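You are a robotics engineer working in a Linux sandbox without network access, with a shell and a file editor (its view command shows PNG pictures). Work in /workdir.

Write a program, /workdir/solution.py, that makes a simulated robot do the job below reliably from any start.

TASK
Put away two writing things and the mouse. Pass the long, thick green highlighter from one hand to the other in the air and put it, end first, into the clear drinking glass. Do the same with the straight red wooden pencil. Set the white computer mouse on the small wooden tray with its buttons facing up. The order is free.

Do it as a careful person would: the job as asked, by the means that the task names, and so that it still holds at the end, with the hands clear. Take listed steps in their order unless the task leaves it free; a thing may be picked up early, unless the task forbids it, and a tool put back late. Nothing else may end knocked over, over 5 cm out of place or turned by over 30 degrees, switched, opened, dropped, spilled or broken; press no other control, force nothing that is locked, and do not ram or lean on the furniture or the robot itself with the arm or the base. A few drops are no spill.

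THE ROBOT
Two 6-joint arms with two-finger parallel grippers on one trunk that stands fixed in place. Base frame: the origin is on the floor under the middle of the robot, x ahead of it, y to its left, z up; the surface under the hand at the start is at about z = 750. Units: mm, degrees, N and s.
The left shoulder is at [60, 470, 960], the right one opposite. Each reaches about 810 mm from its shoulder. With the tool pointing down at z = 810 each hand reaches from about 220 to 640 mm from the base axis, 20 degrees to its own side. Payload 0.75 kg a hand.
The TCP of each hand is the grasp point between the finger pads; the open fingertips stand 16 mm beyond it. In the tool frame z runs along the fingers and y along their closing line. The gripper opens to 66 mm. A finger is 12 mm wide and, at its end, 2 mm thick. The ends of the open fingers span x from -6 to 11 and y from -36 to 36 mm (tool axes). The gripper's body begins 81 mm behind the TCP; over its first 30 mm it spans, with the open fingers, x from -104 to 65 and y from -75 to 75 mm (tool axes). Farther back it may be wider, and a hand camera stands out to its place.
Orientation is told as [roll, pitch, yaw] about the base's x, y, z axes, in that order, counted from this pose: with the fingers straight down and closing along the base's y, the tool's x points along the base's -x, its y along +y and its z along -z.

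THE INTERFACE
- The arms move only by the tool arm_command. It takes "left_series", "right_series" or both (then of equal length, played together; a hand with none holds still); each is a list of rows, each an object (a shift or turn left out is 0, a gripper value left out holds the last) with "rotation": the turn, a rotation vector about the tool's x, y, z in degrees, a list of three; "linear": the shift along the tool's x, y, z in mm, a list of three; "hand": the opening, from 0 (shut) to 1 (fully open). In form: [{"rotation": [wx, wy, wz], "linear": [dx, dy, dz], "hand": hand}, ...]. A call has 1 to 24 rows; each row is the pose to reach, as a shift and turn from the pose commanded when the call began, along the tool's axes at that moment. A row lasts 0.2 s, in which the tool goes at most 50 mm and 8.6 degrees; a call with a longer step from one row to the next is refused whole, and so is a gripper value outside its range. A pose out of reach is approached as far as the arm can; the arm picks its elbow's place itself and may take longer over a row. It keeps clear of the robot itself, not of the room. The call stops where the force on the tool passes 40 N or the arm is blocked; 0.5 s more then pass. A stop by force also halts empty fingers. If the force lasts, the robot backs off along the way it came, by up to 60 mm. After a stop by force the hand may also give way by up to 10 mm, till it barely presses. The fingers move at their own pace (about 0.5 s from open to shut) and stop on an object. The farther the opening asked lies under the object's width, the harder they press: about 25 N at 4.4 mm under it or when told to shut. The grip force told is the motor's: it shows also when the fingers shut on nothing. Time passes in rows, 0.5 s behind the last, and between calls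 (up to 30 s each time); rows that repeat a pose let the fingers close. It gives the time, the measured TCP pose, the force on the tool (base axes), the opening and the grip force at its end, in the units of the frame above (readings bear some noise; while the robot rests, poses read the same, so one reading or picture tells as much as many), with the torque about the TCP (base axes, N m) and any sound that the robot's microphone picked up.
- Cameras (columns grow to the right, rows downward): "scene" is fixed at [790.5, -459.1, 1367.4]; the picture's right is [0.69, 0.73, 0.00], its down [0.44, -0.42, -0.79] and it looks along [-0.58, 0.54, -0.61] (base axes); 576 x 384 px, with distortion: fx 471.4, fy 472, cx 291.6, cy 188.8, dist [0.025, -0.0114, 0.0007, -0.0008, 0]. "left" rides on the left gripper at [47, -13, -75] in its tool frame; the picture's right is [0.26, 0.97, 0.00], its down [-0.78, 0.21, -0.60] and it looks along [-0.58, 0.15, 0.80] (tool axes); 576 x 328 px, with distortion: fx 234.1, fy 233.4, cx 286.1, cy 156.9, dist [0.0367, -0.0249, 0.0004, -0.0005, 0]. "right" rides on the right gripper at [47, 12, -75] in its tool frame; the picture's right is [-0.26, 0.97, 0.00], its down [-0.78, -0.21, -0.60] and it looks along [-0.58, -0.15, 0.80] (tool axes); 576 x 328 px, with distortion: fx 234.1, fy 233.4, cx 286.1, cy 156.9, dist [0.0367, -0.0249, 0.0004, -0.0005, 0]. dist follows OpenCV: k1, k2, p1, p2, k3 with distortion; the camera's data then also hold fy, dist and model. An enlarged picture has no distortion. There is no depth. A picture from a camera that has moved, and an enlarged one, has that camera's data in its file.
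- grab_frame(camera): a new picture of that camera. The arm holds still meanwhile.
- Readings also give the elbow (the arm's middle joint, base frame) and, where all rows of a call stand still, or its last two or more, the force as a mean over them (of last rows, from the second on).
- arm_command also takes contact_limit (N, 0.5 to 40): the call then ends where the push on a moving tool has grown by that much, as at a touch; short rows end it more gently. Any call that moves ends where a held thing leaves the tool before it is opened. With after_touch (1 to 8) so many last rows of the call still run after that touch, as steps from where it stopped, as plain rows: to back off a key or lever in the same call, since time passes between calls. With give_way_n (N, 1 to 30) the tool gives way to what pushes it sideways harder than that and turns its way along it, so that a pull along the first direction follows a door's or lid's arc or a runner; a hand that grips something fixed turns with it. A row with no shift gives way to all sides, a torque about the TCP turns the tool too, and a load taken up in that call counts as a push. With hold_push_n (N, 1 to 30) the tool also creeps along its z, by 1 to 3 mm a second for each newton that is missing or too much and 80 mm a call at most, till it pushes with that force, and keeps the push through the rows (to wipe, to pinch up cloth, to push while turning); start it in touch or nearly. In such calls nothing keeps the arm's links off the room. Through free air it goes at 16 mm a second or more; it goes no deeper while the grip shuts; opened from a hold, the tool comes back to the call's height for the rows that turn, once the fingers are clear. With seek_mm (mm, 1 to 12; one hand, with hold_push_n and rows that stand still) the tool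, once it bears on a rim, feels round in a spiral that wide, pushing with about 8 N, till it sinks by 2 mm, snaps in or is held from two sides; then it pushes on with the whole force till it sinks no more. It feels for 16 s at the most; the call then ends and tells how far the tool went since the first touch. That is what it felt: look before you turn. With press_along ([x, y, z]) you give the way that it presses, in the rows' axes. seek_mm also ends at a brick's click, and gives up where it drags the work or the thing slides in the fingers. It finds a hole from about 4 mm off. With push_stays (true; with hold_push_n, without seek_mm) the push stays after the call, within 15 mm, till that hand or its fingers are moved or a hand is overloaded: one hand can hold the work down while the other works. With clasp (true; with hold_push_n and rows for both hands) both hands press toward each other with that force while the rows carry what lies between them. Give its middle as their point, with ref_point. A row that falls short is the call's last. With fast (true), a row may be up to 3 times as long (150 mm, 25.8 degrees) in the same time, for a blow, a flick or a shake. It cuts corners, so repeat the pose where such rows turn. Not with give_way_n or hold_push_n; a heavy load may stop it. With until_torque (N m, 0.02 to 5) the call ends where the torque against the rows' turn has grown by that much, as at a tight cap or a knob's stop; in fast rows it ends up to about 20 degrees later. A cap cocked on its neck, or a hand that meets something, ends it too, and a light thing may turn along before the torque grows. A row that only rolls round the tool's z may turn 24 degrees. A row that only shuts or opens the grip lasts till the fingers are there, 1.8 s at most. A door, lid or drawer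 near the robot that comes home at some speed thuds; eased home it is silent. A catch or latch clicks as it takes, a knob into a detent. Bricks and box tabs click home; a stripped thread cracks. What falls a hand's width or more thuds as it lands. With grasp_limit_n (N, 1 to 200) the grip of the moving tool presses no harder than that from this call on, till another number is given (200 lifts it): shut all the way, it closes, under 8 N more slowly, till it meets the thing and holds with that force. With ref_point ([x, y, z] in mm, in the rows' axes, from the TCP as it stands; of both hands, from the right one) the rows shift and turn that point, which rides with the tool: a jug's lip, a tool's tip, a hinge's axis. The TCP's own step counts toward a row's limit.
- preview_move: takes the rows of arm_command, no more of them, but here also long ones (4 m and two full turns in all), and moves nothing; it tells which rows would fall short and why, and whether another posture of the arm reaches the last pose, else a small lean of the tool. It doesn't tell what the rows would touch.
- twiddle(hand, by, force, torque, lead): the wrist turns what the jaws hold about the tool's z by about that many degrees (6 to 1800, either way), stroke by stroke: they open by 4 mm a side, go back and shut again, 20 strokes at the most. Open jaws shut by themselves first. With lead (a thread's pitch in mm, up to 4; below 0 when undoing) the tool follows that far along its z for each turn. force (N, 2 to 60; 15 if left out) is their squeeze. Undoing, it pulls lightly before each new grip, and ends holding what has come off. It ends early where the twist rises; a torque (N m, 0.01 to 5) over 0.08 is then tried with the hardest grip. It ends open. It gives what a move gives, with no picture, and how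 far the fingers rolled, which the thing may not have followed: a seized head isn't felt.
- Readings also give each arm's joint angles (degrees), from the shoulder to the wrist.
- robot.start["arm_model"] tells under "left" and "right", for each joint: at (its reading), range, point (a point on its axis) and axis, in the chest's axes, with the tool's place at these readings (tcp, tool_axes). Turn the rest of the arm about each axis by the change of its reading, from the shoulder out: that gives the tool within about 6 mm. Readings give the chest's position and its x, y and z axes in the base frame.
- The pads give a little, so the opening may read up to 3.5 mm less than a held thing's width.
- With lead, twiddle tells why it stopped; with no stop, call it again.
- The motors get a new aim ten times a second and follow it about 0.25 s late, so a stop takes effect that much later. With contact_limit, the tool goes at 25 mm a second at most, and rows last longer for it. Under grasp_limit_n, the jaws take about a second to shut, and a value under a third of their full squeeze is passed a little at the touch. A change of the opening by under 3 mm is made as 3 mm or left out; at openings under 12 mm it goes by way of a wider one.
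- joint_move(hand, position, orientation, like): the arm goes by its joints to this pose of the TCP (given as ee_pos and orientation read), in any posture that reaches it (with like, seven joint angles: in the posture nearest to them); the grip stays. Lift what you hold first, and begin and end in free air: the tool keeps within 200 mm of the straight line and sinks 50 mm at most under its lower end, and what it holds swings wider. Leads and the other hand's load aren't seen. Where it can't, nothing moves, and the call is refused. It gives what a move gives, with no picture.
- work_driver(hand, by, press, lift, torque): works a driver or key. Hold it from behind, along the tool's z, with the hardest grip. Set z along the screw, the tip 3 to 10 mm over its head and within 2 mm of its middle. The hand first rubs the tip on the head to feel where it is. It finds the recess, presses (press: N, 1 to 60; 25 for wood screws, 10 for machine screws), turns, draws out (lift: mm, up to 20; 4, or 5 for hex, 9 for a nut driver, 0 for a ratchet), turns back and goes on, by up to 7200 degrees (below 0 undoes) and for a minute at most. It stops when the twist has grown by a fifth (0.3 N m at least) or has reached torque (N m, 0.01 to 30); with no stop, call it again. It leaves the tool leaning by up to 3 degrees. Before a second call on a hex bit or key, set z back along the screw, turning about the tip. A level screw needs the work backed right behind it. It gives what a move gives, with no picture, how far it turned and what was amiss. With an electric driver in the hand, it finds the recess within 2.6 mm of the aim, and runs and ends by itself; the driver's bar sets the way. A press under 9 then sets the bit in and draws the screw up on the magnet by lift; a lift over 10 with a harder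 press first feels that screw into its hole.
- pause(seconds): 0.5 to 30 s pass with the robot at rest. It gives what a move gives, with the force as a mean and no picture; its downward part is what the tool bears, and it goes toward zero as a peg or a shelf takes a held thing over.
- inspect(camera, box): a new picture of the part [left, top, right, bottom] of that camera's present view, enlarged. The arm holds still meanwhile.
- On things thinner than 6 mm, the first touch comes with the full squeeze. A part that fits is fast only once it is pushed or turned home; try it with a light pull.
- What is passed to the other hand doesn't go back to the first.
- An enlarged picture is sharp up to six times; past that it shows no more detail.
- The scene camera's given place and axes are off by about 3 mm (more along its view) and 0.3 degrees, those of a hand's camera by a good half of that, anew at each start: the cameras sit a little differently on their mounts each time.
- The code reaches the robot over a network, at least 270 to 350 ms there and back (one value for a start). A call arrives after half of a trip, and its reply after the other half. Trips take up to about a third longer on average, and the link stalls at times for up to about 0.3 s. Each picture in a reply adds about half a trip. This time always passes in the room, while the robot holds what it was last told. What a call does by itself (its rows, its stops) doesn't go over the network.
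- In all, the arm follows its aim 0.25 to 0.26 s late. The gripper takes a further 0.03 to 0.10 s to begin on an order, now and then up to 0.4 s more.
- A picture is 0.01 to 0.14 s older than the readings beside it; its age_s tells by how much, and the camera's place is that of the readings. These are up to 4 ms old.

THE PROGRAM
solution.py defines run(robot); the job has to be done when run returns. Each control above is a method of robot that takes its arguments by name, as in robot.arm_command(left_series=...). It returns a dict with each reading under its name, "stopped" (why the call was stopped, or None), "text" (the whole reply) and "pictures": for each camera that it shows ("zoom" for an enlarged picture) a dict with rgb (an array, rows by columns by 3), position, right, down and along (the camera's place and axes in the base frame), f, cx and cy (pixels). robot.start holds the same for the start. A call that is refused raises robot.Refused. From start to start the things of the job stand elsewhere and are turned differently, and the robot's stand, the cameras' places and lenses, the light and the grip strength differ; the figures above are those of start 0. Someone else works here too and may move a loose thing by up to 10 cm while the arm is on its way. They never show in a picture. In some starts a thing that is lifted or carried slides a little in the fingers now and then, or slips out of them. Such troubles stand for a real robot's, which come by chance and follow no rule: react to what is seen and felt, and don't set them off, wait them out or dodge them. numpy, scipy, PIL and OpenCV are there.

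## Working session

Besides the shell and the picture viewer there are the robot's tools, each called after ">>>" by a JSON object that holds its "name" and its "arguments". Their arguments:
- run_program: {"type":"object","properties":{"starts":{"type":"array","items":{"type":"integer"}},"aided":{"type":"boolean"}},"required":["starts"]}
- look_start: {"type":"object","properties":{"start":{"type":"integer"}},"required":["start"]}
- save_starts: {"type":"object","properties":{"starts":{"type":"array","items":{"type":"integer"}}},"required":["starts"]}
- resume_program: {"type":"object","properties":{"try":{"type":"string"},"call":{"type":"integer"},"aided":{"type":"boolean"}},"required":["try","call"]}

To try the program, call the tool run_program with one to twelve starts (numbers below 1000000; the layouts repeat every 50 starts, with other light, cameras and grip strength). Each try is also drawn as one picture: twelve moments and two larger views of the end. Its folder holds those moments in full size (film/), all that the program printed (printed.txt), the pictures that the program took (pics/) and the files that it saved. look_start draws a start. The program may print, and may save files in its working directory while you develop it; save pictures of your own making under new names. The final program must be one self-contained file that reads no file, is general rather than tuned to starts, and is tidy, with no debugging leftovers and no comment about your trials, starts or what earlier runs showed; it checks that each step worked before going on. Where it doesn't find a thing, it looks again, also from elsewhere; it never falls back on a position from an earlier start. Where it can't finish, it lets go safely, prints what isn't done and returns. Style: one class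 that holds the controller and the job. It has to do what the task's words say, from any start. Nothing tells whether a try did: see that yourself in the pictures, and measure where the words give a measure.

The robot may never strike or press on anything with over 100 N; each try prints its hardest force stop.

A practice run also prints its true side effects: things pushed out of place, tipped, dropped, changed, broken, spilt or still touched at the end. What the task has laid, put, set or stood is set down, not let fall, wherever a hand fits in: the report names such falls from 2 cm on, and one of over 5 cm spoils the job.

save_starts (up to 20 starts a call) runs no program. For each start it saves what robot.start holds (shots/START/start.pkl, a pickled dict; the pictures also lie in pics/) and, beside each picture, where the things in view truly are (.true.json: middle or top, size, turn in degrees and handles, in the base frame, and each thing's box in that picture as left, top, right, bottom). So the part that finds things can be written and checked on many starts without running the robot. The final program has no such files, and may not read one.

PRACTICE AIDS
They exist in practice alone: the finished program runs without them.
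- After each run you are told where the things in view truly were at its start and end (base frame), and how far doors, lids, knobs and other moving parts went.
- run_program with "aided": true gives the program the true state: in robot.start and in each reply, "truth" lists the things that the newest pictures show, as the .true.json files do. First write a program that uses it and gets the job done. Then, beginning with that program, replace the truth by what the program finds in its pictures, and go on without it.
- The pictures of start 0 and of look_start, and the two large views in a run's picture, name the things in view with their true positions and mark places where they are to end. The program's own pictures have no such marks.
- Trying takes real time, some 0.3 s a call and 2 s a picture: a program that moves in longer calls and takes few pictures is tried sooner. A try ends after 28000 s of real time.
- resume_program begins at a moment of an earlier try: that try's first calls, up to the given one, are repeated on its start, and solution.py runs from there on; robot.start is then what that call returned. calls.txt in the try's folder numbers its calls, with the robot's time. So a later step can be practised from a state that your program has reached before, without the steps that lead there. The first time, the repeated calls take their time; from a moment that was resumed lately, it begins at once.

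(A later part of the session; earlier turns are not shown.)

>>> {"name": "run_program", "arguments": {"starts": [520,620,670,616,602,601,622,626,632,625,609,634]}}

```text
start 520: the program ran to its end; ended at 585 s after 312 calls; force stops 0; side effects: none; picture: runs/045_start520/film.png
truly, at the start (base frame, mm): highlighter middle [447.0, 237.0, 758.0], turned -27.0 degrees; drinking glass middle [471.0, -56.0, 796.0], turned 110.0 degrees; pencil middle [277.0, 283.0, 754.0], turned 104.0 degrees; computer mouse middle [361.0, -5.0, 761.0], turned 0.0 degrees; wooden tray middle [394.0, -281.0, 756.0], turned -160.0 degrees; scroll wheel middle [361.0, 23.0, 763.0], turned to -0.0 degrees (shut 0.0, open 360.0); main mouse button middle [347.0, 28.0, 761.0], slid to -0.0 (shut 0.0, open 1.0); menu mouse button middle [374.0, 28.0, 761.0], slid to -0.0 (shut 0.0, open 1.0); patch lead plug middle [531.0, 257.0, 755.0], turned -11.0 degrees; recorder stop key middle [605.0, 276.0, 806.0], slid to -0.0 (shut 0.0, open 3.0); recorder forward key middle [605.0, 303.0, 806.0], slid to -0.0 (shut 0.0, open 3.0); recorder rewind key middle [605.0, 330.0, 806.0], slid to -0.0 (shut 0.0, open 3.0); cassette middle [565.0, 150.0, 756.0], turned -87.0 degrees; recorder play key middle [605.0, 357.0, 806.0], slid to -0.0 (shut 0.0, open 3.0); recorder record key middle [605.0, 384.0, 806.0], slid to -0.0 (shut 0.0, open 3.0); patch lead middle [543.0, 379.0, 753.0]
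truly, at the end (base frame, mm): highlighter middle [481.0, -69.0, 820.0], turned -59.0 degrees; drinking glass middle [471.0, -56.0, 796.0], turned 110.0 degrees; pencil middle [453.0, -39.0, 831.0], turned -65.0 degrees; computer mouse middle [397.0, -287.0, 768.0], turned -71.0 degrees; wooden tray middle [396.0, -284.0, 756.0], turned -161.0 degrees; menu mouse button middle [432.0, -289.0, 769.0], slid to -0.0 (shut 0.0, open 1.0); main mouse button middle [424.0, -263.0, 770.0], slid to -0.0 (shut 0.0, open 1.0)
truly, parts that move: scroll wheel turns from 0 (shut) to 360 (open) degrees: -0 at the start, -0 to -0 on the way, -0 at the end; main mouse button slides from 0 (shut) to 1 (open) mm: -0 at the start, -0 to -0 on the way, -0 at the end; menu mouse button slides from 0 (shut) to 1 (open) mm: -0 at the start, -0 to -0 on the way, -0 at the end; recorder stop key slides from 0 (shut) to 3 (open) mm: -0 at the start, -0 to -0 on the way, -0 at the end; recorder forward key slides from 0 (shut) to 3 (open) mm: -0 at the start, -0 to -0 on the way, -0 at the end; recorder rewind key slides from 0 (shut) to 3 (open) mm: -0 at the start, -0 to -0 on the way, -0 at the end; recorder play key slides from 0 (shut) to 3 (open) mm: -0 at the start, -0 to -0 on the way, -0 at the end; recorder record key slides from 0 (shut) to 3 (open) mm: -0 at the start, -0 to -0 on the way, -0 at the end
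the mouse lies otherwise in the fingers than was thought
the mouse has left the right hand
the pencil is not where it was expected
the pencil lies otherwise in the fingers than was thought
All three things are put away.

start 620: the program ran to its end; ended at 478 s after 236 calls; force stops 0; side effects: none; picture: runs/045_start620/film.png
truly, at the start (base frame, mm): highlighter middle [447.0, 237.0, 758.0], turned -27.0 degrees; drinking glass middle [471.0, -56.0, 796.0], turned 110.0 degrees; pencil middle [277.0, 283.0, 754.0], turned 104.0 degrees; computer mouse middle [361.0, -5.0, 761.0], turned 0.0 degrees; wooden tray middle [394.0, -281.0, 756.0], turned -160.0 degrees; scroll wheel middle [361.0, 23.0, 763.0], turned to -0.0 degrees (shut 0.0, open 360.0); main mouse button middle [347.0, 28.0, 761.0], slid to -0.0 (shut 0.0, open 1.0); menu mouse button middle [374.0, 28.0, 761.0], slid to -0.0 (shut 0.0, open 1.0); patch lead plug middle [531.0, 257.0, 755.0], turned -11.0 degrees; recorder stop key middle [605.0, 276.0, 806.0], slid to -0.0 (shut 0.0, open 3.0); recorder forward key middle [605.0, 303.0, 806.0], slid to -0.0 (shut 0.0, open 3.0); cassette middle [565.0, 150.0, 756.0], turned -87.0 degrees; recorder rewind key middle [605.0, 330.0, 806.0], slid to -0.0 (shut 0.0, open 3.0); recorder play key middle [605.0, 357.0, 806.0], slid to -0.0 (shut 0.0, open 3.0); patch lead middle [543.0, 379.0, 753.0]; recorder record key middle [605.0, 384.0, 806.0], slid to -0.0 (shut 0.0, open 3.0)
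truly, at the end (base frame, mm): highlighter middle [457.0, -48.0, 820.0], turned 152.0 degrees; drinking glass middle [471.0, -56.0, 796.0], turned 110.0 degrees; pencil middle [447.0, -56.0, 831.0], turned -19.0 degrees; computer mouse middle [395.0, -281.0, 769.0], turned -70.0 degrees; wooden tray middle [396.0, -280.0, 756.0], turned -160.0 degrees; menu mouse button middle [431.0, -282.0, 769.0], slid to -0.0 (shut 0.0, open 1.0); scroll wheel middle [422.0, -271.0, 771.0], turned to -0.0 degrees (shut 0.0, open 360.0); main mouse button middle [422.0, -257.0, 768.0], slid to -0.0 (shut 0.0, open 1.0); patch lead middle [543.0, 379.0, 753.0]; recorder play key middle [605.0, 357.0, 806.0], slid to -0.0 (shut 0.0, open 3.0); recorder rewind key middle [605.0, 330.0, 806.0], slid to -0.0 (shut 0.0, open 3.0); recorder forward key middle [605.0, 303.0, 806.0], slid to -0.0 (shut 0.0, open 3.0)
truly, parts that move: scroll wheel turns from 0 (shut) to 360 (open) degrees: -0 at the start, -0 to -0 on the way, -0 at the end; main mouse button slides from 0 (shut) to 1 (open) mm: -0 at the start, -0 to -0 on the way, -0 at the end; menu mouse button slides from 0 (shut) to 1 (open) mm: -0 at the start, -0 to -0 on the way, -0 at the end; recorder stop key slides from 0 (shut) to 3 (open) mm: -0 at the start, -0 to -0 on the way, -0 at the end; recorder forward key slides from 0 (shut) to 3 (open) mm: -0 at the start, -0 to -0 on the way, -0 at the end; recorder rewind key slides from 0 (shut) to 3 (open) mm: -0 at the start, -0 to -0 on the way, -0 at the end; recorder play key slides from 0 (shut) to 3 (open) mm: -0 at the start, -0 to -0 on the way, -0 at the end; recorder record key slides from 0 (shut) to 3 (open) mm: -0 at the start, -0 to -0 on the way, -0 at the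 end
All three things are put away.

start 670: the program ran to its end; ended at 484 s after 233 calls; force stops 0; side effects: none; picture: runs/045_start670/film.png
truly, at the start (base frame, mm): highlighter middle [447.0, 237.0, 758.0], turned -27.0 degrees; drinking glass middle [471.0, -56.0, 796.0], turned 110.0 degrees; pencil middle [277.0, 283.0, 754.0], turned 104.0 degrees; computer mouse middle [361.0, -5.0, 761.0], turned 0.0 degrees; wooden tray middle [394.0, -281.0, 756.0], turned -160.0 degrees; scroll wheel middle [361.0, 23.0, 763.0], turned to -0.0 degrees (shut 0.0, open 360.0); main mouse button middle [347.0, 28.0, 761.0], slid to -0.0 (shut 0.0, open 1.0); menu mouse button middle [374.0, 28.0, 761.0], slid to -0.0 (shut 0.0, open 1.0); sponge middle [590.0, -250.0, 766.0]; cassette middle [565.0, 150.0, 756.0], turned -87.0 degrees; patch lead plug middle [531.0, 257.0, 755.0], turned -11.0 degrees
truly, at the end (base frame, mm): highlighter middle [479.0, -69.0, 820.0], turned -62.0 degrees; drinking glass middle [471.0, -56.0, 796.0], turned 110.0 degrees; pencil middle [446.0, -51.0, 832.0], turned -39.0 degrees; computer mouse middle [395.0, -281.0, 768.0], turned -71.0 degrees; wooden tray middle [395.0, -281.0, 756.0], turned -160.0 degrees; menu mouse button middle [430.0, -283.0, 769.0], slid to -0.0 (shut 0.0, open 1.0); main mouse button middle [422.0, -258.0, 768.0], slid to -0.0 (shut 0.0, open 1.0); patch lead plug middle [547.0, 498.0, 755.0], turned -171.0 degrees; patch lead middle [543.0, 379.0, 753.0]; recorder forward key middle [605.0, 303.0, 806.0], slid to -0.0 (shut 0.0, open 3.0)
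truly, parts that move: scroll wheel turns from 0 (shut) to 360 (open) degrees: -0 at the start, -0 to -0 on the way, -0 at the end; main mouse button slides from 0 (shut) to 1 (open) mm: -0 at the start, -0 to -0 on the way, -0 at the end; menu mouse button slides from 0 (shut) to 1 (open) mm: -0 at the start, -0 to -0 on the way, -0 at the end; recorder record key slides from 0 (shut) to 3 (open) mm: -0 at the start, -0 to -0 on the way, -0 at the end; recorder play key slides from 0 (shut) to 3 (open) mm: -0 at the start, -0 to -0 on the way, -0 at the end; recorder rewind key slides from 0 (shut) to 3 (open) mm: -0 at the start, -0 to -0 on the way, -0 at the end; recorder forward key slides from 0 (shut) to 3 (open) mm: -0 at the start, -0 to -0 on the way, -0 at the end; recorder stop key slides from 0 (shut) to 3 (open) mm: -0 at the start, -0 to -0 on the way, -0 at the end
the pencil is not where it was expected
All three things are put away.

start 616: the program ran to its end; ended at 473 s after 228 calls; force stops 0; side effects: none; picture: runs/045_start616/film.png
truly, at the start (base frame, mm): highlighter middle [457.0, 36.0, 758.0], turned -149.0 degrees; drinking glass middle [460.0, -91.0, 796.0], turned 88.0 degrees; pencil middle [295.0, 133.0, 754.0], turned 91.0 degrees; computer mouse middle [282.0, -77.0, 761.0], turned -162.0 degrees; wooden tray middle [390.0, -228.0, 756.0], turned 80.0 degrees; scroll wheel middle [290.0, -104.0, 763.0], turned to -0.0 degrees (shut 0.0, open 360.0); menu mouse button middle [279.0, -112.0, 761.0], slid to -0.0 (shut 0.0, open 1.0); main mouse button middle [305.0, -104.0, 761.0], slid to -0.0 (shut 0.0, open 1.0); patch lead plug middle [531.0, 207.0, 755.0], turned -11.0 degrees; cassette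 middle [565.0, 100.0, 756.0], turned -87.0 degrees; sponge middle [590.0, -300.0, 766.0]; recorder stop key middle [605.0, 226.0, 806.0], slid to -0.0 (shut 0.0, open 3.0)
truly, at the end (base frame, mm): highlighter middle [463.0, -83.0, 816.0], turned 90.0 degrees; drinking glass middle [460.0, -91.0, 796.0], turned 88.0 degrees; pencil middle [454.0, -115.0, 831.0], turned 99.0 degrees; computer mouse middle [389.0, -229.0, 768.0], turned 169.0 degrees; wooden tray middle [389.0, -229.0, 756.0], turned 80.0 degrees; menu mouse button middle [370.0, -259.0, 770.0], slid to -0.0 (shut 0.0, open 1.0); main mouse button middle [396.0, -264.0, 769.0], slid to -0.0 (shut 0.0, open 1.0)
truly, parts that move: scroll wheel turns from 0 (shut) to 360 (open) degrees: -0 at the start, -0 to -0 on the way, -0 at the end; menu mouse button slides from 0 (shut) to 1 (open) mm: -0 at the start, -0 to -0 on the way, -0 at the end; main mouse button slides from 0 (shut) to 1 (open) mm: -0 at the start, -0 to -0 on the way, -0 at the end; recorder stop key slides from 0 (shut) to 3 (open) mm: -0 at the start, -0 to -0 on the way, -0 at the end; recorder record key slides from 0 (shut) to 3 (open) mm: -0 at the start, -0 to -0 on the way, -0 at the end; recorder play key slides from 0 (shut) to 3 (open) mm: -0 at the start, -0 to -0 on the way, -0 at the end; recorder rewind key slides from 0 (shut) to 3 (open) mm: -0 at the start, -0 to -0 on the way, -0 at the end; recorder forward key slides from 0 (shut) to 3 (open) mm: -0 at the start, -0 to -0 on the way, -0 at the end
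All three things are put away.

start 602: the program ran to its end; ended at 549 s after 257 calls; force stops 0; side effects: none; picture: runs/045_start602/film.png
truly, at the start (base frame, mm): highlighter middle [402.0, 285.0, 758.0], turned 62.0 degrees; drinking glass middle [498.0, -43.0, 796.0], turned 159.0 degrees; pencil middle [331.0, 182.0, 754.0], turned -4.0 degrees; computer mouse middle [455.0, 87.0, 761.0], turned 85.0 degrees; wooden tray middle [341.0, -195.0, 756.0], turned -131.0 degrees; main mouse button middle [421.0, 77.0, 761.0], slid to -0.0 (shut 0.0, open 1.0); scroll wheel middle [427.0, 90.0, 763.0], turned to -0.0 degrees (shut 0.0, open 360.0); menu mouse button middle [424.0, 103.0, 761.0], slid to -0.0 (shut 0.0, open 1.0); sponge middle [590.0, -200.0, 766.0]; cassette middle [565.0, 200.0, 756.0], turned -87.0 degrees; patch lead plug middle [531.0, 307.0, 755.0], turned -11.0 degrees; recorder stop key middle [605.0, 326.0, 806.0], slid to -0.0 (shut 0.0, open 3.0)
truly, at the end (base frame, mm): highlighter middle [491.0, -30.0, 819.0], turned 115.0 degrees; drinking glass middle [498.0, -43.0, 796.0], turned 159.0 degrees; pencil middle [505.0, -67.0, 833.0], turned -95.0 degrees; computer mouse middle [339.0, -195.0, 768.0], turned 140.0 degrees; wooden tray middle [339.0, -194.0, 756.0], turned -131.0 degrees; main mouse button middle [328.0, -228.0, 770.0], slid to -0.0 (shut 0.0, open 1.0); scroll wheel middle [321.0, -216.0, 772.0], turned to -0.0 degrees (shut 0.0, open 360.0); menu mouse button middle [308.0, -211.0, 769.0], slid to -0.0 (shut 0.0, open 1.0); patch lead middle [543.0, 429.0, 753.0]; recorder record key middle [605.0, 434.0, 806.0], slid to -0.0 (shut 0.0, open 3.0); recorder play key middle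 [605.0, 407.0, 806.0], slid to -0.0 (shut 0.0, open 3.0); recorder rewind key middle [605.0, 380.0, 806.0], slid to -0.0 (shut 0.0, open 3.0); recorder forward key middle [605.0, 353.0, 806.0], slid to -0.0 (shut 0.0, open 3.0); patch lead plug middle [531.0, 307.0, 755.0], turned -11.0 degrees; recorder stop key middle [605.0, 326.0, 806.0], slid to -0.0 (shut 0.0, open 3.0)
truly, parts that move: main mouse button slides from 0 (shut) to 1 (open) mm: -0 at the start, -0 to -0 on the way, -0 at the end; scroll wheel turns from 0 (shut) to 360 (open) degrees: -0 at the start, -0 to -0 on the way, -0 at the end; menu mouse button slides from 0 (shut) to 1 (open) mm: -0 at the start, -0 to -0 on the way, -0 at the end; recorder stop key slides from 0 (shut) to 3 (open) mm: -0 at the start, -0 to -0 on the way, -0 at the end; recorder record key slides from 0 (shut) to 3 (open) mm: -0 at the start, -0 to -0 on the way, -0 at the end; recorder play key slides from 0 (shut) to 3 (open) mm: -0 at the start, -0 to -0 on the way, -0 at the end; recorder rewind key slides from 0 (shut) to 3 (open) mm: -0 at the start, -0 to -0 on the way, -0 at the end; recorder forward key slides from 0 (shut) to 3 (open) mm: -0 at the start, -0 to -0 on the way, -0 at the end
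All three things are put away.

start 601: the program ran to its end; ended at 531 s after 251 calls; force stops 0; side effects: none; picture: runs/045_start601/film.png
truly, at the start (base frame, mm): highlighter middle [346.0, 266.0, 758.0], turned 4.0 degrees; drinking glass middle [393.0, -76.0, 796.0], turned 66.0 degrees; pencil middle [377.0, 142.0, 754.0], turned -174.0 degrees; computer mouse middle [386.0, 39.0, 761.0], turned -112.0 degrees; wooden tray middle [368.0, -214.0, 756.0], turned 155.0 degrees; menu mouse button middle [411.0, 14.0, 761.0], slid to -0.0 (shut 0.0, open 1.0); scroll wheel middle [412.0, 29.0, 763.0], turned to -0.0 degrees (shut 0.0, open 360.0); main mouse button middle [421.0, 39.0, 761.0], slid to -0.0 (shut 0.0, open 1.0); sponge middle [590.0, -200.0, 766.0]; patch lead plug middle [531.0, 307.0, 755.0], turned -11.0 degrees; cassette middle [565.0, 200.0, 756.0], turned -87.0 degrees
truly, at the end (base frame, mm): highlighter middle [393.0, -61.0, 819.0], turned 93.0 degrees; drinking glass middle [393.0, -76.0, 796.0], turned 66.0 degrees; pencil middle [399.0, -100.0, 831.0], turned 127.0 degrees; computer mouse middle [368.0, -213.0, 768.0], turned 65.0 degrees; wooden tray middle [367.0, -214.0, 756.0], turned 155.0 degrees; main mouse button middle [332.0, -211.0, 769.0], slid to -0.0 (shut 0.0, open 1.0); scroll wheel middle [342.0, -201.0, 771.0], turned to -0.0 degrees (shut 0.0, open 360.0); menu mouse button middle [344.0, -187.0, 769.0], slid to -0.0 (shut 0.0, open 1.0)
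truly, parts that move: menu mouse button slides from 0 (shut) to 1 (open) mm: -0 at the start, -0 to -0 on the way, -0 at the end; scroll wheel turns from 0 (shut) to 360 (open) degrees: -0 at the start, -0 to -0 on the way, -0 at the end; main mouse button slides from 0 (shut) to 1 (open) mm: -0 at the start, -0 to -0 on the way, -0 at the end; recorder record key slides from 0 (shut) to 3 (open) mm: -0 at the start, -0 to -0 on the way, -0 at the end; recorder play key slides from 0 (shut) to 3 (open) mm: -0 at the start, -0 to -0 on the way, -0 at the end; recorder rewind key slides from 0 (shut) to 3 (open) mm: -0 at the start, -0 to -0 on the way, -0 at the end; recorder forward key slides from 0 (shut) to 3 (open) mm: -0 at the start, -0 to -0 on the way, -0 at the end; recorder stop key slides from 0 (shut) to 3 (open) mm: -0 at the start, -0 to -0 on the way, -0 at the end
All three things are put away.

start 622: the program ran to its end; ended at 475 s after 233 calls; force stops 0; side effects: none; picture: runs/045_start622/film.png
truly, at the start (base frame, mm): highlighter middle [490.0, 137.0, 758.0], turned -121.0 degrees; drinking glass middle [561.0, -29.0, 796.0], turned 148.0 degrees; pencil middle [418.0, 308.0, 754.0], turned 44.0 degrees; computer mouse middle [393.0, 8.0, 761.0], turned 134.0 degrees; wooden tray middle [403.0, -227.0, 756.0], turned 79.0 degrees; main mouse button middle [379.0, -24.0, 761.0], slid to -0.0 (shut 0.0, open 1.0); scroll wheel middle [373.0, -11.0, 763.0], turned to -0.0 degrees (shut 0.0, open 360.0); menu mouse button middle [360.0, -5.0, 761.0], slid to -0.0 (shut 0.0, open 1.0); patch lead plug middle [581.0, 257.0, 755.0], turned -11.0 degrees; sponge middle [640.0, -250.0, 766.0]; cassette middle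 [615.0, 150.0, 756.0], turned -87.0 degrees; recorder stop key middle [655.0, 276.0, 806.0], slid to -0.0 (shut 0.0, open 3.0); recorder forward key middle [655.0, 303.0, 806.0], slid to -0.0 (shut 0.0, open 3.0)
truly, at the end (base frame, mm): highlighter middle [564.0, -44.0, 819.0], turned -87.0 degrees; drinking glass middle [561.0, -29.0, 796.0], turned 148.0 degrees; pencil middle [553.0, -53.0, 833.0], turned -83.0 degrees; computer mouse middle [402.0, -227.0, 768.0], turned 170.0 degrees; wooden tray middle [402.0, -227.0, 756.0], turned 79.0 degrees; main mouse button middle [409.0, -262.0, 769.0], slid to -0.0 (shut 0.0, open 1.0); menu mouse button middle [383.0, -257.0, 769.0], slid to -0.0 (shut 0.0, open 1.0); sponge middle [640.0, -250.0, 766.0]; rechargeable battery middle [750.0, -40.0, 757.0], turned -90.0 degrees; rechargeable battery middle [750.0, -10.0, 757.0], turned -90.0 degrees; cassette middle [615.0, 150.0, 756.0], turned -87.0 degrees; rechargeable battery middle [750.0, 20.0, 757.0], turned -90.0 degrees; rechargeable battery middle [750.0, 50.0, 757.0], turned -90.0 degrees; microphone plug middle [726.0, 175.0, 756.0], turned -90.0 degrees; battery charger middle [865.0, -100.0, 765.0], turned -90.0 degrees; patch lead plug middle [581.0, 257.0, 755.0], turned -11.0 degrees
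truly, parts that move: main mouse button slides from 0 (shut) to 1 (open) mm: -0 at the start, -0 to -0 on the way, -0 at the end; scroll wheel turns from 0 (shut) to 360 (open) degrees: -0 at the start, -0 to -0 on the way, -0 at the end; menu mouse button slides from 0 (shut) to 1 (open) mm: -0 at the start, -0 to -0 on the way, -0 at the end; recorder stop key slides from 0 (shut) to 3 (open) mm: -0 at the start, -0 to -0 on the way, -0 at the end; recorder forward key slides from 0 (shut) to 3 (open) mm: -0 at the start, -0 to -0 on the way, -0 at the end; recorder rewind key slides from 0 (shut) to 3 (open) mm: -0 at the start, -0 to -0 on the way, -0 at the end; recorder play key slides from 0 (shut) to 3 (open) mm: -0 at the start, -0 to -0 on the way, -0 at the end; recorder record key slides from 0 (shut) to 3 (open) mm: -0 at the start, -0 to -0 on the way, -0 at the end
All three things are put away.

start 626: the program ran to its end; ended at 473 s after 231 calls; force stops 0; side effects: none; picture: runs/045_start626/film.png
truly, at the start (base frame, mm): highlighter middle [465.0, 179.0, 758.0], turned -30.0 degrees; drinking glass middle [515.0, -126.0, 796.0], turned -132.0 degrees; pencil middle [421.0, 31.0, 754.0], turned -35.0 degrees; computer mouse middle [377.0, -134.0, 761.0], turned 85.0 degrees; wooden tray middle [415.0, -277.0, 756.0], turned 57.0 degrees; scroll wheel middle [349.0, -131.0, 763.0], turned to -0.0 degrees (shut 0.0, open 360.0); main mouse button middle [343.0, -144.0, 761.0], slid to -0.0 (shut 0.0, open 1.0); menu mouse button middle [346.0, -118.0, 761.0], slid to -0.0 (shut 0.0, open 1.0); cassette middle [615.0, 100.0, 756.0], turned -87.0 degrees
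truly, at the end (base frame, mm): highlighter middle [509.0, -120.0, 816.0], turned 155.0 degrees; drinking glass middle [515.0, -126.0, 796.0], turned -132.0 degrees; pencil middle [527.0, -148.0, 832.0], turned -42.0 degrees; computer mouse middle [419.0, -277.0, 767.0], turned -34.0 degrees; wooden tray middle [418.0, -277.0, 756.0], turned 57.0 degrees; scroll wheel middle [435.0, -253.0, 772.0], turned to -0.0 degrees (shut 0.0, open 360.0); menu mouse button middle [448.0, -257.0, 770.0], slid to -0.0 (shut 0.0, open 1.0); main mouse button middle [426.0, -242.0, 770.0], slid to -0.0 (shut 0.0, open 1.0)
truly, parts that move: scroll wheel turns from 0 (shut) to 360 (open) degrees: -0 at the start, -0 to -0 on the way, -0 at the end; main mouse button slides from 0 (shut) to 1 (open) mm: -0 at the start, -0 to -0 on the way, -0 at the end; menu mouse button slides from 0 (shut) to 1 (open) mm: -0 at the start, -0 to -0 on the way, -0 at the end; recorder stop key slides from 0 (shut) to 3 (open) mm: -0 at the start, -0 to -0 on the way, -0 at the end; recorder forward key slides from 0 (shut) to 3 (open) mm: -0 at the start, -0 to -0 on the way, -0 at the end; recorder rewind key slides from 0 (shut) to 3 (open) mm: -0 at the start, -0 to -0 on the way, -0 at the end; recorder play key slides from 0 (shut) to 3 (open) mm: -0 at the start, -0 to -0 on the way, -0 at the end; recorder record key slides from 0 (shut) to 3 (open) mm: -0 at the start, -0 to -0 on the way, -0 at the end
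All three things are put away.

start 632: the program ran to its end; ended at 433 s after 214 calls; force stops 0; side effects: none; picture: runs/045_start632/film.png
truly, at the start (base frame, mm): highlighter middle [495.0, 117.0, 758.0], turned 85.0 degrees; drinking glass middle [490.0, -52.0, 796.0], turned 140.0 degrees; pencil middle [419.0, 243.0, 754.0], turned -78.0 degrees; computer mouse middle [340.0, 70.0, 761.0], turned 128.0 degrees; wooden tray middle [323.0, -232.0, 756.0], turned 74.0 degrees; menu mouse button middle [306.0, 60.0, 761.0], slid to -0.0 (shut 0.0, open 1.0); scroll wheel middle [318.0, 53.0, 763.0], turned to -0.0 degrees (shut 0.0, open 360.0); main mouse button middle [322.0, 39.0, 761.0], slid to -0.0 (shut 0.0, open 1.0); patch lead plug middle [531.0, 257.0, 755.0], turned -11.0 degrees; cassette middle [565.0, 150.0, 756.0], turned -87.0 degrees; recorder stop key middle [605.0, 276.0, 806.0], slid to -0.0 (shut 0.0, open 3.0); recorder forward key middle [605.0, 303.0, 806.0], slid to -0.0 (shut 0.0, open 3.0); recorder rewind key middle [605.0, 330.0, 806.0], slid to -0.0 (shut 0.0, open 3.0); recorder play key middle [605.0, 357.0, 806.0], slid to -0.0 (shut 0.0, open 3.0); patch lead middle [543.0, 379.0, 753.0]; recorder record key middle [605.0, 384.0, 806.0], slid to -0.0 (shut 0.0, open 3.0)
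truly, at the end (base frame, mm): highlighter middle [500.0, -52.0, 816.0], turned 145.0 degrees; drinking glass middle [490.0, -52.0, 796.0], turned 140.0 degrees; pencil middle [467.0, -46.0, 831.0], turned 153.0 degrees; computer mouse middle [324.0, -232.0, 768.0], turned 164.0 degrees; wooden tray middle [324.0, -232.0, 756.0], turned 74.0 degrees; main mouse button middle [328.0, -267.0, 770.0], slid to -0.0 (shut 0.0, open 1.0); scroll wheel middle [316.0, -259.0, 771.0], turned to -0.0 degrees (shut 0.0, open 360.0); menu mouse button middle [302.0, -260.0, 769.0], slid to -0.0 (shut 0.0, open 1.0); patch lead plug middle [547.0, 498.0, 755.0], turned -171.0 degrees; patch lead middle [543.0, 379.0, 753.0]; recorder record key middle [605.0, 384.0, 806.0], slid to -0.0 (shut 0.0, open 3.0); recorder play key middle [605.0, 357.0, 806.0], slid to -0.0 (shut 0.0, open 3.0); recorder rewind key middle [605.0, 330.0, 806.0], slid to -0.0 (shut 0.0, open 3.0); recorder forward key middle [605.0, 303.0, 806.0], slid to -0.0 (shut 0.0, open 3.0)
truly, parts that move: menu mouse button slides from 0 (shut) to 1 (open) mm: -0 at the start, -0 to -0 on the way, -0 at the end; scroll wheel turns from 0 (shut) to 360 (open) degrees: -0 at the start, -0 to -0 on the way, -0 at the end; main mouse button slides from 0 (shut) to 1 (open) mm: -0 at the start, -0 to -0 on the way, -0 at the end; recorder stop key slides from 0 (shut) to 3 (open) mm: -0 at the start, -0 to -0 on the way, -0 at the end; recorder forward key slides from 0 (shut) to 3 (open) mm: -0 at the start, -0 to -0 on the way, -0 at the end; recorder rewind key slides from 0 (shut) to 3 (open) mm: -0 at the start, -0 to -0 on the way, -0 at the end; recorder play key slides from 0 (shut) to 3 (open) mm: -0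 at the start, -0 to -0 on the way, -0 at the end; recorder record key slides from 0 (shut) to 3 (open) mm: -0 at the start, -0 to -0 on the way, -0 at the end
All three things are put away.

start 625: the program ran to its end; ended at 532 s after 250 calls; force stops 0; side effects: none; picture: runs/045_start625/film.png
truly, at the start (base frame, mm): highlighter middle [444.0, 106.0, 758.0], turned -165.0 degrees; drinking glass middle [486.0, -135.0, 796.0], turned -51.0 degrees; pencil middle [344.0, 218.0, 754.0], turned -150.0 degrees; computer mouse middle [409.0, 0.0, 761.0], turned 45.0 degrees; wooden tray middle [335.0, -312.0, 756.0], turned 139.0 degrees; menu mouse button middle [395.0, 32.0, 761.0], slid to -0.0 (shut 0.0, open 1.0); scroll wheel middle [389.0, 20.0, 763.0], turned to -0.0 degrees (shut 0.0, open 360.0); main mouse button middle [376.0, 14.0, 761.0], slid to -0.0 (shut 0.0, open 1.0); patch lead plug middle [531.0, 207.0, 755.0], turned -11.0 degrees; cassette middle [565.0, 100.0, 756.0], turned -87.0 degrees; sponge middle [590.0, -300.0, 766.0]; recorder stop key middle [605.0, 226.0, 806.0], slid to -0.0 (shut 0.0, open 3.0); recorder forward key middle [605.0, 253.0, 806.0], slid to -0.0 (shut 0.0, open 3.0); recorder rewind key middle [605.0, 280.0, 806.0], slid to -0.0 (shut 0.0, open 3.0); recorder play key middle [605.0, 307.0, 806.0], slid to -0.0 (shut 0.0, open 3.0); patch lead middle [543.0, 329.0, 753.0]
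truly, at the end (base frame, mm): highlighter middle [492.0, -123.0, 819.0], turned 59.0 degrees; drinking glass middle [486.0, -135.0, 796.0], turned -51.0 degrees; pencil middle [468.0, -153.0, 833.0], turned -158.0 degrees; computer mouse middle [336.0, -311.0, 768.0], turned 50.0 degrees; wooden tray middle [336.0, -311.0, 756.0], turned 140.0 degrees; menu mouse button middle [319.0, -279.0, 769.0], slid to -0.0 (shut 0.0, open 1.0); scroll wheel middle [314.0, -293.0, 772.0], turned to -0.0 degrees (shut 0.0, open 360.0); main mouse button middle [302.0, -300.0, 770.0], slid to -0.0 (shut 0.0, open 1.0); sponge middle [590.0, -300.0, 766.0]; rechargeable battery middle [700.0, -90.0, 757.0], turned -90.0 degrees; rechargeable battery middle [700.0, -60.0, 757.0], turned -90.0 degrees; rechargeable battery middle [700.0, -30.0, 757.0], turned -90.0 degrees; cassette middle [565.0, 100.0, 756.0], turned -87.0 degrees; rechargeable battery middle [700.0, 0.0, 757.0], turned -90.0 degrees; left spring contact middle [785.0, -126.0, 776.0], slid to -0.0 (shut 0.0, open 3.0); usb stick middle [571.0, 533.0, 754.0], turned -70.0 degrees
truly, parts that move: menu mouse button slides from 0 (shut) to 1 (open) mm: -0 at the start, -0 to -0 on the way, -0 at the end; scroll wheel turns from 0 (shut) to 360 (open) degrees: -0 at the start, -0 to -0 on the way, -0 at the end; main mouse button slides from 0 (shut) to 1 (open) mm: -0 at the start, -0 to -0 on the way, -0 at the end; recorder stop key slides from 0 (shut) to 3 (open) mm: -0 at the start, -0 to -0 on the way, -0 at the end; recorder forward key slides from 0 (shut) to 3 (open) mm: -0 at the start, -0 to -0 on the way, -0 at the end; recorder rewind key slides from 0 (shut) to 3 (open) mm: -0 at the start, -0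 to -0 on the way, -0 at the end; recorder play key slides from 0 (shut) to 3 (open) mm: -0 at the start, -0 to -0 on the way, -0 at the end; recorder record key slides from 0 (shut) to 3 (open) mm: -0 at the start, -0 to -0 on the way, -0 at the end
the pencil is not where it was expected
All three things are put away.

start 609: the program ran to its end; ended at 479 s after 242 calls; force stops 0; side effects: none; picture: runs/045_start609/film.png
truly, at the start (base frame, mm): highlighter middle [524.0, 177.0, 758.0], turned 84.0 degrees; drinking glass middle [535.0, -292.0, 796.0], turned 106.0 degrees; pencil middle [441.0, 143.0, 754.0], turned 111.0 degrees; computer mouse middle [512.0, -103.0, 761.0], turned 121.0 degrees; wooden tray middle [396.0, -250.0, 756.0], turned 56.0 degrees; main mouse button middle [491.0, -131.0, 761.0], slid to -0.0 (shut 0.0, open 1.0); menu mouse button middle [477.0, -108.0, 761.0], slid to -0.0 (shut 0.0, open 1.0); cassette middle [615.0, 100.0, 756.0], turned -87.0 degrees; sponge middle [640.0, -300.0, 766.0]; patch lead plug middle [581.0, 207.0, 755.0], turned -11.0 degrees; recorder stop key middle [655.0, 226.0, 806.0], slid to -0.0 (shut 0.0, open 3.0); recorder forward key middle [655.0, 253.0, 806.0], slid to -0.0 (shut 0.0, open 3.0); recorder rewind key middle [655.0, 280.0, 806.0], slid to -0.0 (shut 0.0, open 3.0); recorder play key middle [655.0, 307.0, 806.0], slid to -0.0 (shut 0.0, open 3.0)
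truly, at the end (base frame, mm): highlighter middle [527.0, -279.0, 819.0], turned 125.0 degrees; drinking glass middle [535.0, -292.0, 796.0], turned 106.0 degrees; pencil middle [541.0, -316.0, 832.0], turned 127.0 degrees; computer mouse middle [397.0, -251.0, 768.0], turned 146.0 degrees; wooden tray middle [396.0, -251.0, 756.0], turned 56.0 degrees; main mouse button middle [389.0, -285.0, 769.0], slid to -0.0 (shut 0.0, open 1.0); scroll wheel middle [381.0, -274.0, 771.0], turned to -0.0 degrees (shut 0.0, open 360.0); menu mouse button middle [367.0, -271.0, 769.0], slid to -0.0 (shut 0.0, open 1.0)
truly, parts that move: main mouse button slides from 0 (shut) to 1 (open) mm: -0 at the start, -0 to -0 on the way, -0 at the end; menu mouse button slides from 0 (shut) to 1 (open) mm: -0 at the start, -0 to -0 on the way, -0 at the end; recorder stop key slides from 0 (shut) to 3 (open) mm: -0 at the start, -0 to -0 on the way, -0 at the end; recorder forward key slides from 0 (shut) to 3 (open) mm: -0 at the start, -0 to -0 on the way, -0 at the end; recorder rewind key slides from 0 (shut) to 3 (open) mm: -0 at the start, -0 to -0 on the way, -0 at the end; recorder play key slides from 0 (shut) to 3 (open) mm: -0 at the start, -0 to -0 on the way, -0 at the end; recorder record key slides from 0 (shut) to 3 (open) mm: -0 at the start, -0 to -0 on the way, -0 at the end; recorder lid turns from 0 (shut) to 95 (open) degrees: -0 at the start, -0 to -0 on the way, -0 at the end
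the pencil is not where it was expected
All three things are put away.

start 634: the program ran to its end; ended at 481 s after 233 calls; force stops 0; side effects: none; picture: runs/045_start634/film.png
truly, at the start (base frame, mm): highlighter middle [487.0, 335.0, 758.0], turned -98.0 degrees; drinking glass middle [479.0, -123.0, 796.0], turned 165.0 degrees; pencil middle [340.0, 139.0, 754.0], turned -42.0 degrees; computer mouse middle [489.0, 46.0, 761.0], turned -117.0 degrees; wooden tray middle [303.0, -174.0, 756.0], turned -69.0 degrees; main mouse button middle [524.0, 43.0, 761.0], slid to -0.0 (shut 0.0, open 1.0); menu mouse button middle [512.0, 19.0, 761.0], slid to -0.0 (shut 0.0, open 1.0); cassette middle [565.0, 200.0, 756.0], turned -87.0 degrees; patch lead plug middle [531.0, 307.0, 755.0], turned -11.0 degrees; recorder stop key middle [605.0, 326.0, 806.0], slid to -0.0 (shut 0.0, open 3.0); recorder forward key middle [605.0, 353.0, 806.0], slid to -0.0 (shut 0.0, open 3.0); recorder rewind key middle [605.0, 380.0, 806.0], slid to -0.0 (shut 0.0, open 3.0)
truly, at the end (base frame, mm): highlighter middle [481.0, -115.0, 816.0], turned 93.0 degrees; drinking glass middle [479.0, -123.0, 796.0], turned 165.0 degrees; pencil middle [474.0, -148.0, 832.0], turned -80.0 degrees; computer mouse middle [304.0, -171.0, 768.0], turned -159.0 degrees; wooden tray middle [303.0, -172.0, 756.0], turned -69.0 degrees; menu mouse button middle [303.0, -207.0, 770.0], slid to -0.0 (shut 0.0, open 1.0); scroll wheel middle [314.0, -198.0, 772.0], turned to 0.0 degrees (shut 0.0, open 360.0); patch lead middle [543.0, 429.0, 753.0]; main mouse button middle [328.0, -197.0, 769.0], slid to -0.0 (shut 0.0, open 1.0); recorder record key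 middle [605.0, 434.0, 806.0], slid to -0.0 (shut 0.0, open 3.0); recorder play key middle [605.0, 407.0, 806.0], slid to -0.0 (shut 0.0, open 3.0); patch lead plug middle [547.0, 548.0, 755.0], turned -171.0 degrees; recorder rewind key middle [605.0, 380.0, 806.0], slid to -0.0 (shut 0.0, open 3.0); recorder forward key middle [605.0, 353.0, 806.0], slid to -0.0 (shut 0.0, open 3.0); patch lead plug middle [531.0, 307.0, 755.0], turned -11.0 degrees; recorder stop key middle [605.0, 326.0, 806.0], slid to -0.0 (shut 0.0, open 3.0)
truly, parts that move: main mouse button slides from 0 (shut) to 1 (open) mm: -0 at the start, -0 to -0 on the way, -0 at the end; menu mouse button slides from 0 (shut) to 1 (open) mm: -0 at the start, -0 to -0 on the way, -0 at the end; recorder stop key slides from 0 (shut) to 3 (open) mm: -0 at the start, -0 to -0 on the way, -0 at the end; recorder forward key slides from 0 (shut) to 3 (open) mm: -0 at the start, -0 to -0 on the way, -0 at the end; recorder rewind key slides from 0 (shut) to 3 (open) mm: -0 at the start, -0 to -0 on the way, -0 at the end; recorder record key slides from 0 (shut) to 3 (open) mm: -0 at the start, -0 to -0 on the way, -0 at the end; recorder play key slides from 0 (shut) to 3 (open) mm: -0 at the start, -0 to -0 on the way, -0 at the end; scroll wheel turns from 0 (shut) to 360 (open) degrees: -0 at the start, -0 to -0 on the way, 0 at the end
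All three things are put away.
```

```bash
cd /workdir && python3 dev/s.py 45 && cp -r src dev/src045 && grep -n -B4 -A1 "CAL" runs/045_start*/dbg.txt | grep -E "see|adopt" | cut -c1-200 | tail -30
```

```text
== 045_start520
[106 194s]   !! verify [] the mouse lies otherwise in the fingers than was thought
[107 194s] slid mous [-2.3 -0.3 11.6] -4 deg
[108 201s] STOP stopped in row 6 (right hand): the held thing left the tool; the commanded pose is now the measured one
[108 201s]   !! send ['right'] the mouse has left the right hand
[110 205s] slide right [ 396.3 -280.2  870. ] miss [2.9 2.3 7. ] [-0.6 -1.1 -0.1] q [ 30  18 103  -1  61  13] w 12.1 F [-2.4, -0.5, -10.6] cpu 0.0
[211 377s]   !! verify [] the pencil is not where it was expected
[244 440s] slid penc [-12.3  -0.3  -2.6] 0 deg
[248 446s]   !! verify [] the pencil lies otherwise in the fingers than was thought
[264 483s] slid penc [-9.8  0.3 -1.7] 179 deg
== 045_start601
[76 171s] DONE set_aside ['mouse'] cpu 1
[222 467s] slide left [336.  118.8 968.9] miss [-1.8  2.6 -5.5] [0.3 0.6 0.5] q [ 70  10 109 -55  56   5] w 45.0 F [3.6, -3.5, -8.2] cpu 0.0
== 045_start602
[76 178s] DONE set_aside ['mouse'] cpu 1
== 045_start609
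[144 285s]   adopt highlighter left False HOME [ 536.7 -297.4  818.7] sup 0.00
[155 308s]   !! verify [] the pencil is not where it was expected
[162 317s]   adopt pencil scene True  [386. 100. 754.] sup 1.00 (array([387.8,  97. , 754. ]), [-0.38, 0.93, -0.0])
== 045_start616
[217 442s] slid penc [-3.5 -0.2 -0.1] 2 deg
== 045_start620
== 045_start622
[145 294s] slid high [-3.   0.5  0.1] 1 deg
[228 459s]   adopt pencil scene False HOME [581.8 -34.7 835.2] sup 0.00
[229 459s]   adopt pencil scene False HOME [581.8 -34.7 835.2] sup 0.00
== 045_start625
[160 339s]   !! verify [] the pencil is not where it was expected
[167 351s]   adopt pencil scene True  [354. 136. 754.] sup 1.00 (array([359.4, 140.5, 754. ]), [-0.84, -0.54, 0.0])
[178 379s] slide left [377.6 152.9 763.5] miss [ 1.  -1.6  4.3] [-0.4 -0.1 -0.2] q [  46   37   96   -1   47 -106] w 23.0 F [-0.6, -1.2, 16.2] cpu 0.0
[188 396s] slid penc [0.2 0.  0.1] -5 deg
[226 477s] slid penc [ 3.3  0.2 -0.2] -0 deg
[244 518s]   adopt highlighter scene False HOME [ 500.5 -132.7  818.8] sup 0.00
[245 518s]   adopt highlighter scene False HOME [ 500.5 -132.7  818.8] sup 0.00
== 045_start626
[134 285s] slid high [-0.9  0.2  3.5] 4 deg
== 045_start632
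== 045_start634
== 045_start670
[155 329s]   !! verify [] the pencil is not where it was expected
[162 338s]   adopt pencil scene True  [334. 256. 754.] sup 1.00 (array([335.8, 252.3, 754. ]), [-0.2, 0.98, 0.0])
[212 439s] slid penc [-1.6 -0.1  4. ] 0 deg
runs/045_start602/dbg.txt-40-[44 105s]   see scene sur 0 glas 0.99[-0.2 -0.2  0. ] mous 0.96[ 0. -0. -0.] tray 1.00[ 0.1 -0.1 -0. ]
runs/045_start602/dbg.txt-43-[47 115s]   see right sur 2 glas 1.00[ 0.1  0.6 -0.2] mous 1.00[-0.3  1.2 -0.4] penc 1.00[ 0.1  1.2 -0.5]
runs/045_start602/dbg.txt-45-[48 115s]   see scene sur 7 glas 1.00[ 0.7  0.8 -0. ] tray 1.00[-0.2 -0.2  0. ]
runs/045_start609/dbg.txt-40-[43 100s]   see scene sur 1 glas 1.00[-0.   0.2 -0. ] mous 1.00[-0.1  0.   0. ] tray 1.00[ 0.   0.1 -0. ]
runs/045_start609/dbg.txt-43-[46 108s]   see right sur 3 glas 0.76[ 1.4 -1.4 -0.2] mous 1.00[ 0.1 -1.2  0.1] tray 1.00[ 0.1 -1.4  0.1]
runs/045_start609/dbg.txt-45-[47 108s]   see scene sur 3 glas 1.00[ 0.9  0.6 -0. ] tray 1.00[-0.2  0.1  0. ]
runs/045_start616/dbg.txt-40-[43 104s]   see scene sur 0 glas 0.99[ 0.2 -0.1  0. ] high 0.99[-0.  0.  0.] mous 1.00[ 0.  0. -0.] tray 0.91[ 0. -0. -0.]
runs/045_start616/dbg.txt-43-[46 113s]   see right sur 1 glas 1.00[ 0.8 -0.8 -0.1] high 0.96[ 0.4 -0.8  0. ] mous 1.00[ 0.4 -0.9  0.1] penc 1.00[ 0.4 -0.8  0.3] tray 1.00[ 0.3 -0.9 -0.1]
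runs/045_start616/dbg.txt-45-[47 113s]   see scene sur 1 glas 0.99[ 0.3  0.1 -0. ] mous 0.97[-0.  0. -0.] tray 0.93[-0.1 -0.  -0. ]
runs/045_start620/dbg.txt-40-[43 100s]   see scene sur 0 glas 1.00[-0.1  0.1 -0. ] mous 1.00[-0.  0.  0.] tray 1.00[ 0.   0.1 -0. ]
runs/045_start620/dbg.txt-43-[46 109s]   see right sur 2 glas 1.00[0.5 0.1 0.3] mous 0.92[-0.6  0.4  0.2]
runs/045_start620/dbg.txt-45-[47 109s]   see scene sur 2 glas 1.00[ 0.4  0.3 -0. ] tray 1.00[-0.1 -0.2  0. ]
runs/045_start622/dbg.txt-40-[43 104s]   see scene sur 0 glas 1.00[0.  0.1 0. ] high 0.99[-0.  0. -0.] mous 0.95[-0.1  0.  -0. ]
runs/045_start622/dbg.txt-43-[46 113s]   see right sur 1 glas 1.00[ 0.7 -0.3  0.2] mous 1.00[ 0.2 -0.3  0.3]
runs/045_start622/dbg.txt-45-[47 113s]   see scene sur 0 mous 1.00[ 0.  0. -0.] tray 1.00[0. 0. 0.]
runs/045_start625/dbg.txt-40-[43 103s]   see scene sur 0 glas 1.00[-0.1  0.1  0. ] mous 0.92[ 0.   0.1 -0. ] tray 1.00[ 0.  0. -0.]
runs/045_start625/dbg.txt-43-[46 112s]   see right sur 1 glas 1.00[-0.3 -0.4  0. ] mous 1.00[-0.7  0.1 -0. ]
runs/045_start625/dbg.txt-45-[47 112s]   see scene sur 0 glas 1.00[0.1 0.2 0. ] tray 1.00[-0. -0. -0.]
runs/045_start626/dbg.txt-40-[44 104s]   see scene sur 0 glas 0.99[-0.1  0.   0. ] mous 0.94[ 0. -0. -0.] penc 1.00[ 0.1 -0.  -0. ] tray 1.00[ 0.1 -0.1  0. ]
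runs/045_start626/dbg.txt-43-[47 113s]   see right sur 1 glas 1.00[ 0.5 -1.2  0.5] mous 1.00[ 0.  -0.3  0.6] penc 0.80[ 0.1 -0.2  0.7] tray 1.00[-0.2 -0.3  0.5]
runs/045_start626/dbg.txt-45-[48 113s]   see scene sur 3 glas 1.00[ 0.   0.7 -0. ] mous 0.96[0. 0. 0.] tray 1.00[-0.  0.  0.]
runs/045_start632/dbg.txt-40-[43 103s]   see scene sur 0 glas 1.00[-0.   0.1  0. ] high 1.00[ 0. -0.  0.] mous 0.99[-0.  -0.1 -0. ] tray 1.00[ 0.1 -0.  -0. ]
runs/045_start632/dbg.txt-43-[46 112s]   see right sur 2 glas 1.00[ 1.1 -1.2  0.6] high 0.95[ 0.2 -0.9  0.8] mous 0.91[ 0.1 -0.6  0.6]
runs/045_start632/dbg.txt-45-[47 112s]   see scene sur 6 glas 1.00[-0.4  1.  -0. ] tray 1.00[-0.2  0.1 -0. ]
runs/045_start634/dbg.txt-40-[43 104s]   see scene sur 0 glas 0.99[0.1 0.  0. ] mous 0.91[0.  0.1 0. ] tray 1.00[ 0. -0. -0.]
runs/045_start634/dbg.txt-43-[46 113s]   see right sur 0 glas 1.00[-0.3  0.1  0.2] mous 0.96[-0.5 -0.2  0.1]
runs/045_start634/dbg.txt-45-[47 113s]   see scene sur 1 glas 0.99[ 0.3  0.3 -0. ] tray 1.00[-0.2 -0.  -0. ]
runs/045_start670/dbg.txt-40-[43 104s]   see scene sur 0 glas 0.99[ 0.  -0.1  0. ] mous 0.97[ 0. -0. -0.] tray 1.00[ 0.   0.1 -0. ]
runs/045_start670/dbg.txt-43-[46 113s]   see right sur 1 glas 1.00[ 0.1 -0.3  0.1] mous 0.97[-0.7 -0.1  0.2]
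runs/045_start670/dbg.txt-45-[47 113s]   see scene sur 5 glas 1.00[ 0.1  1.  -0. ] tray 1.00[ 0.2 -0.2  0. ]
```

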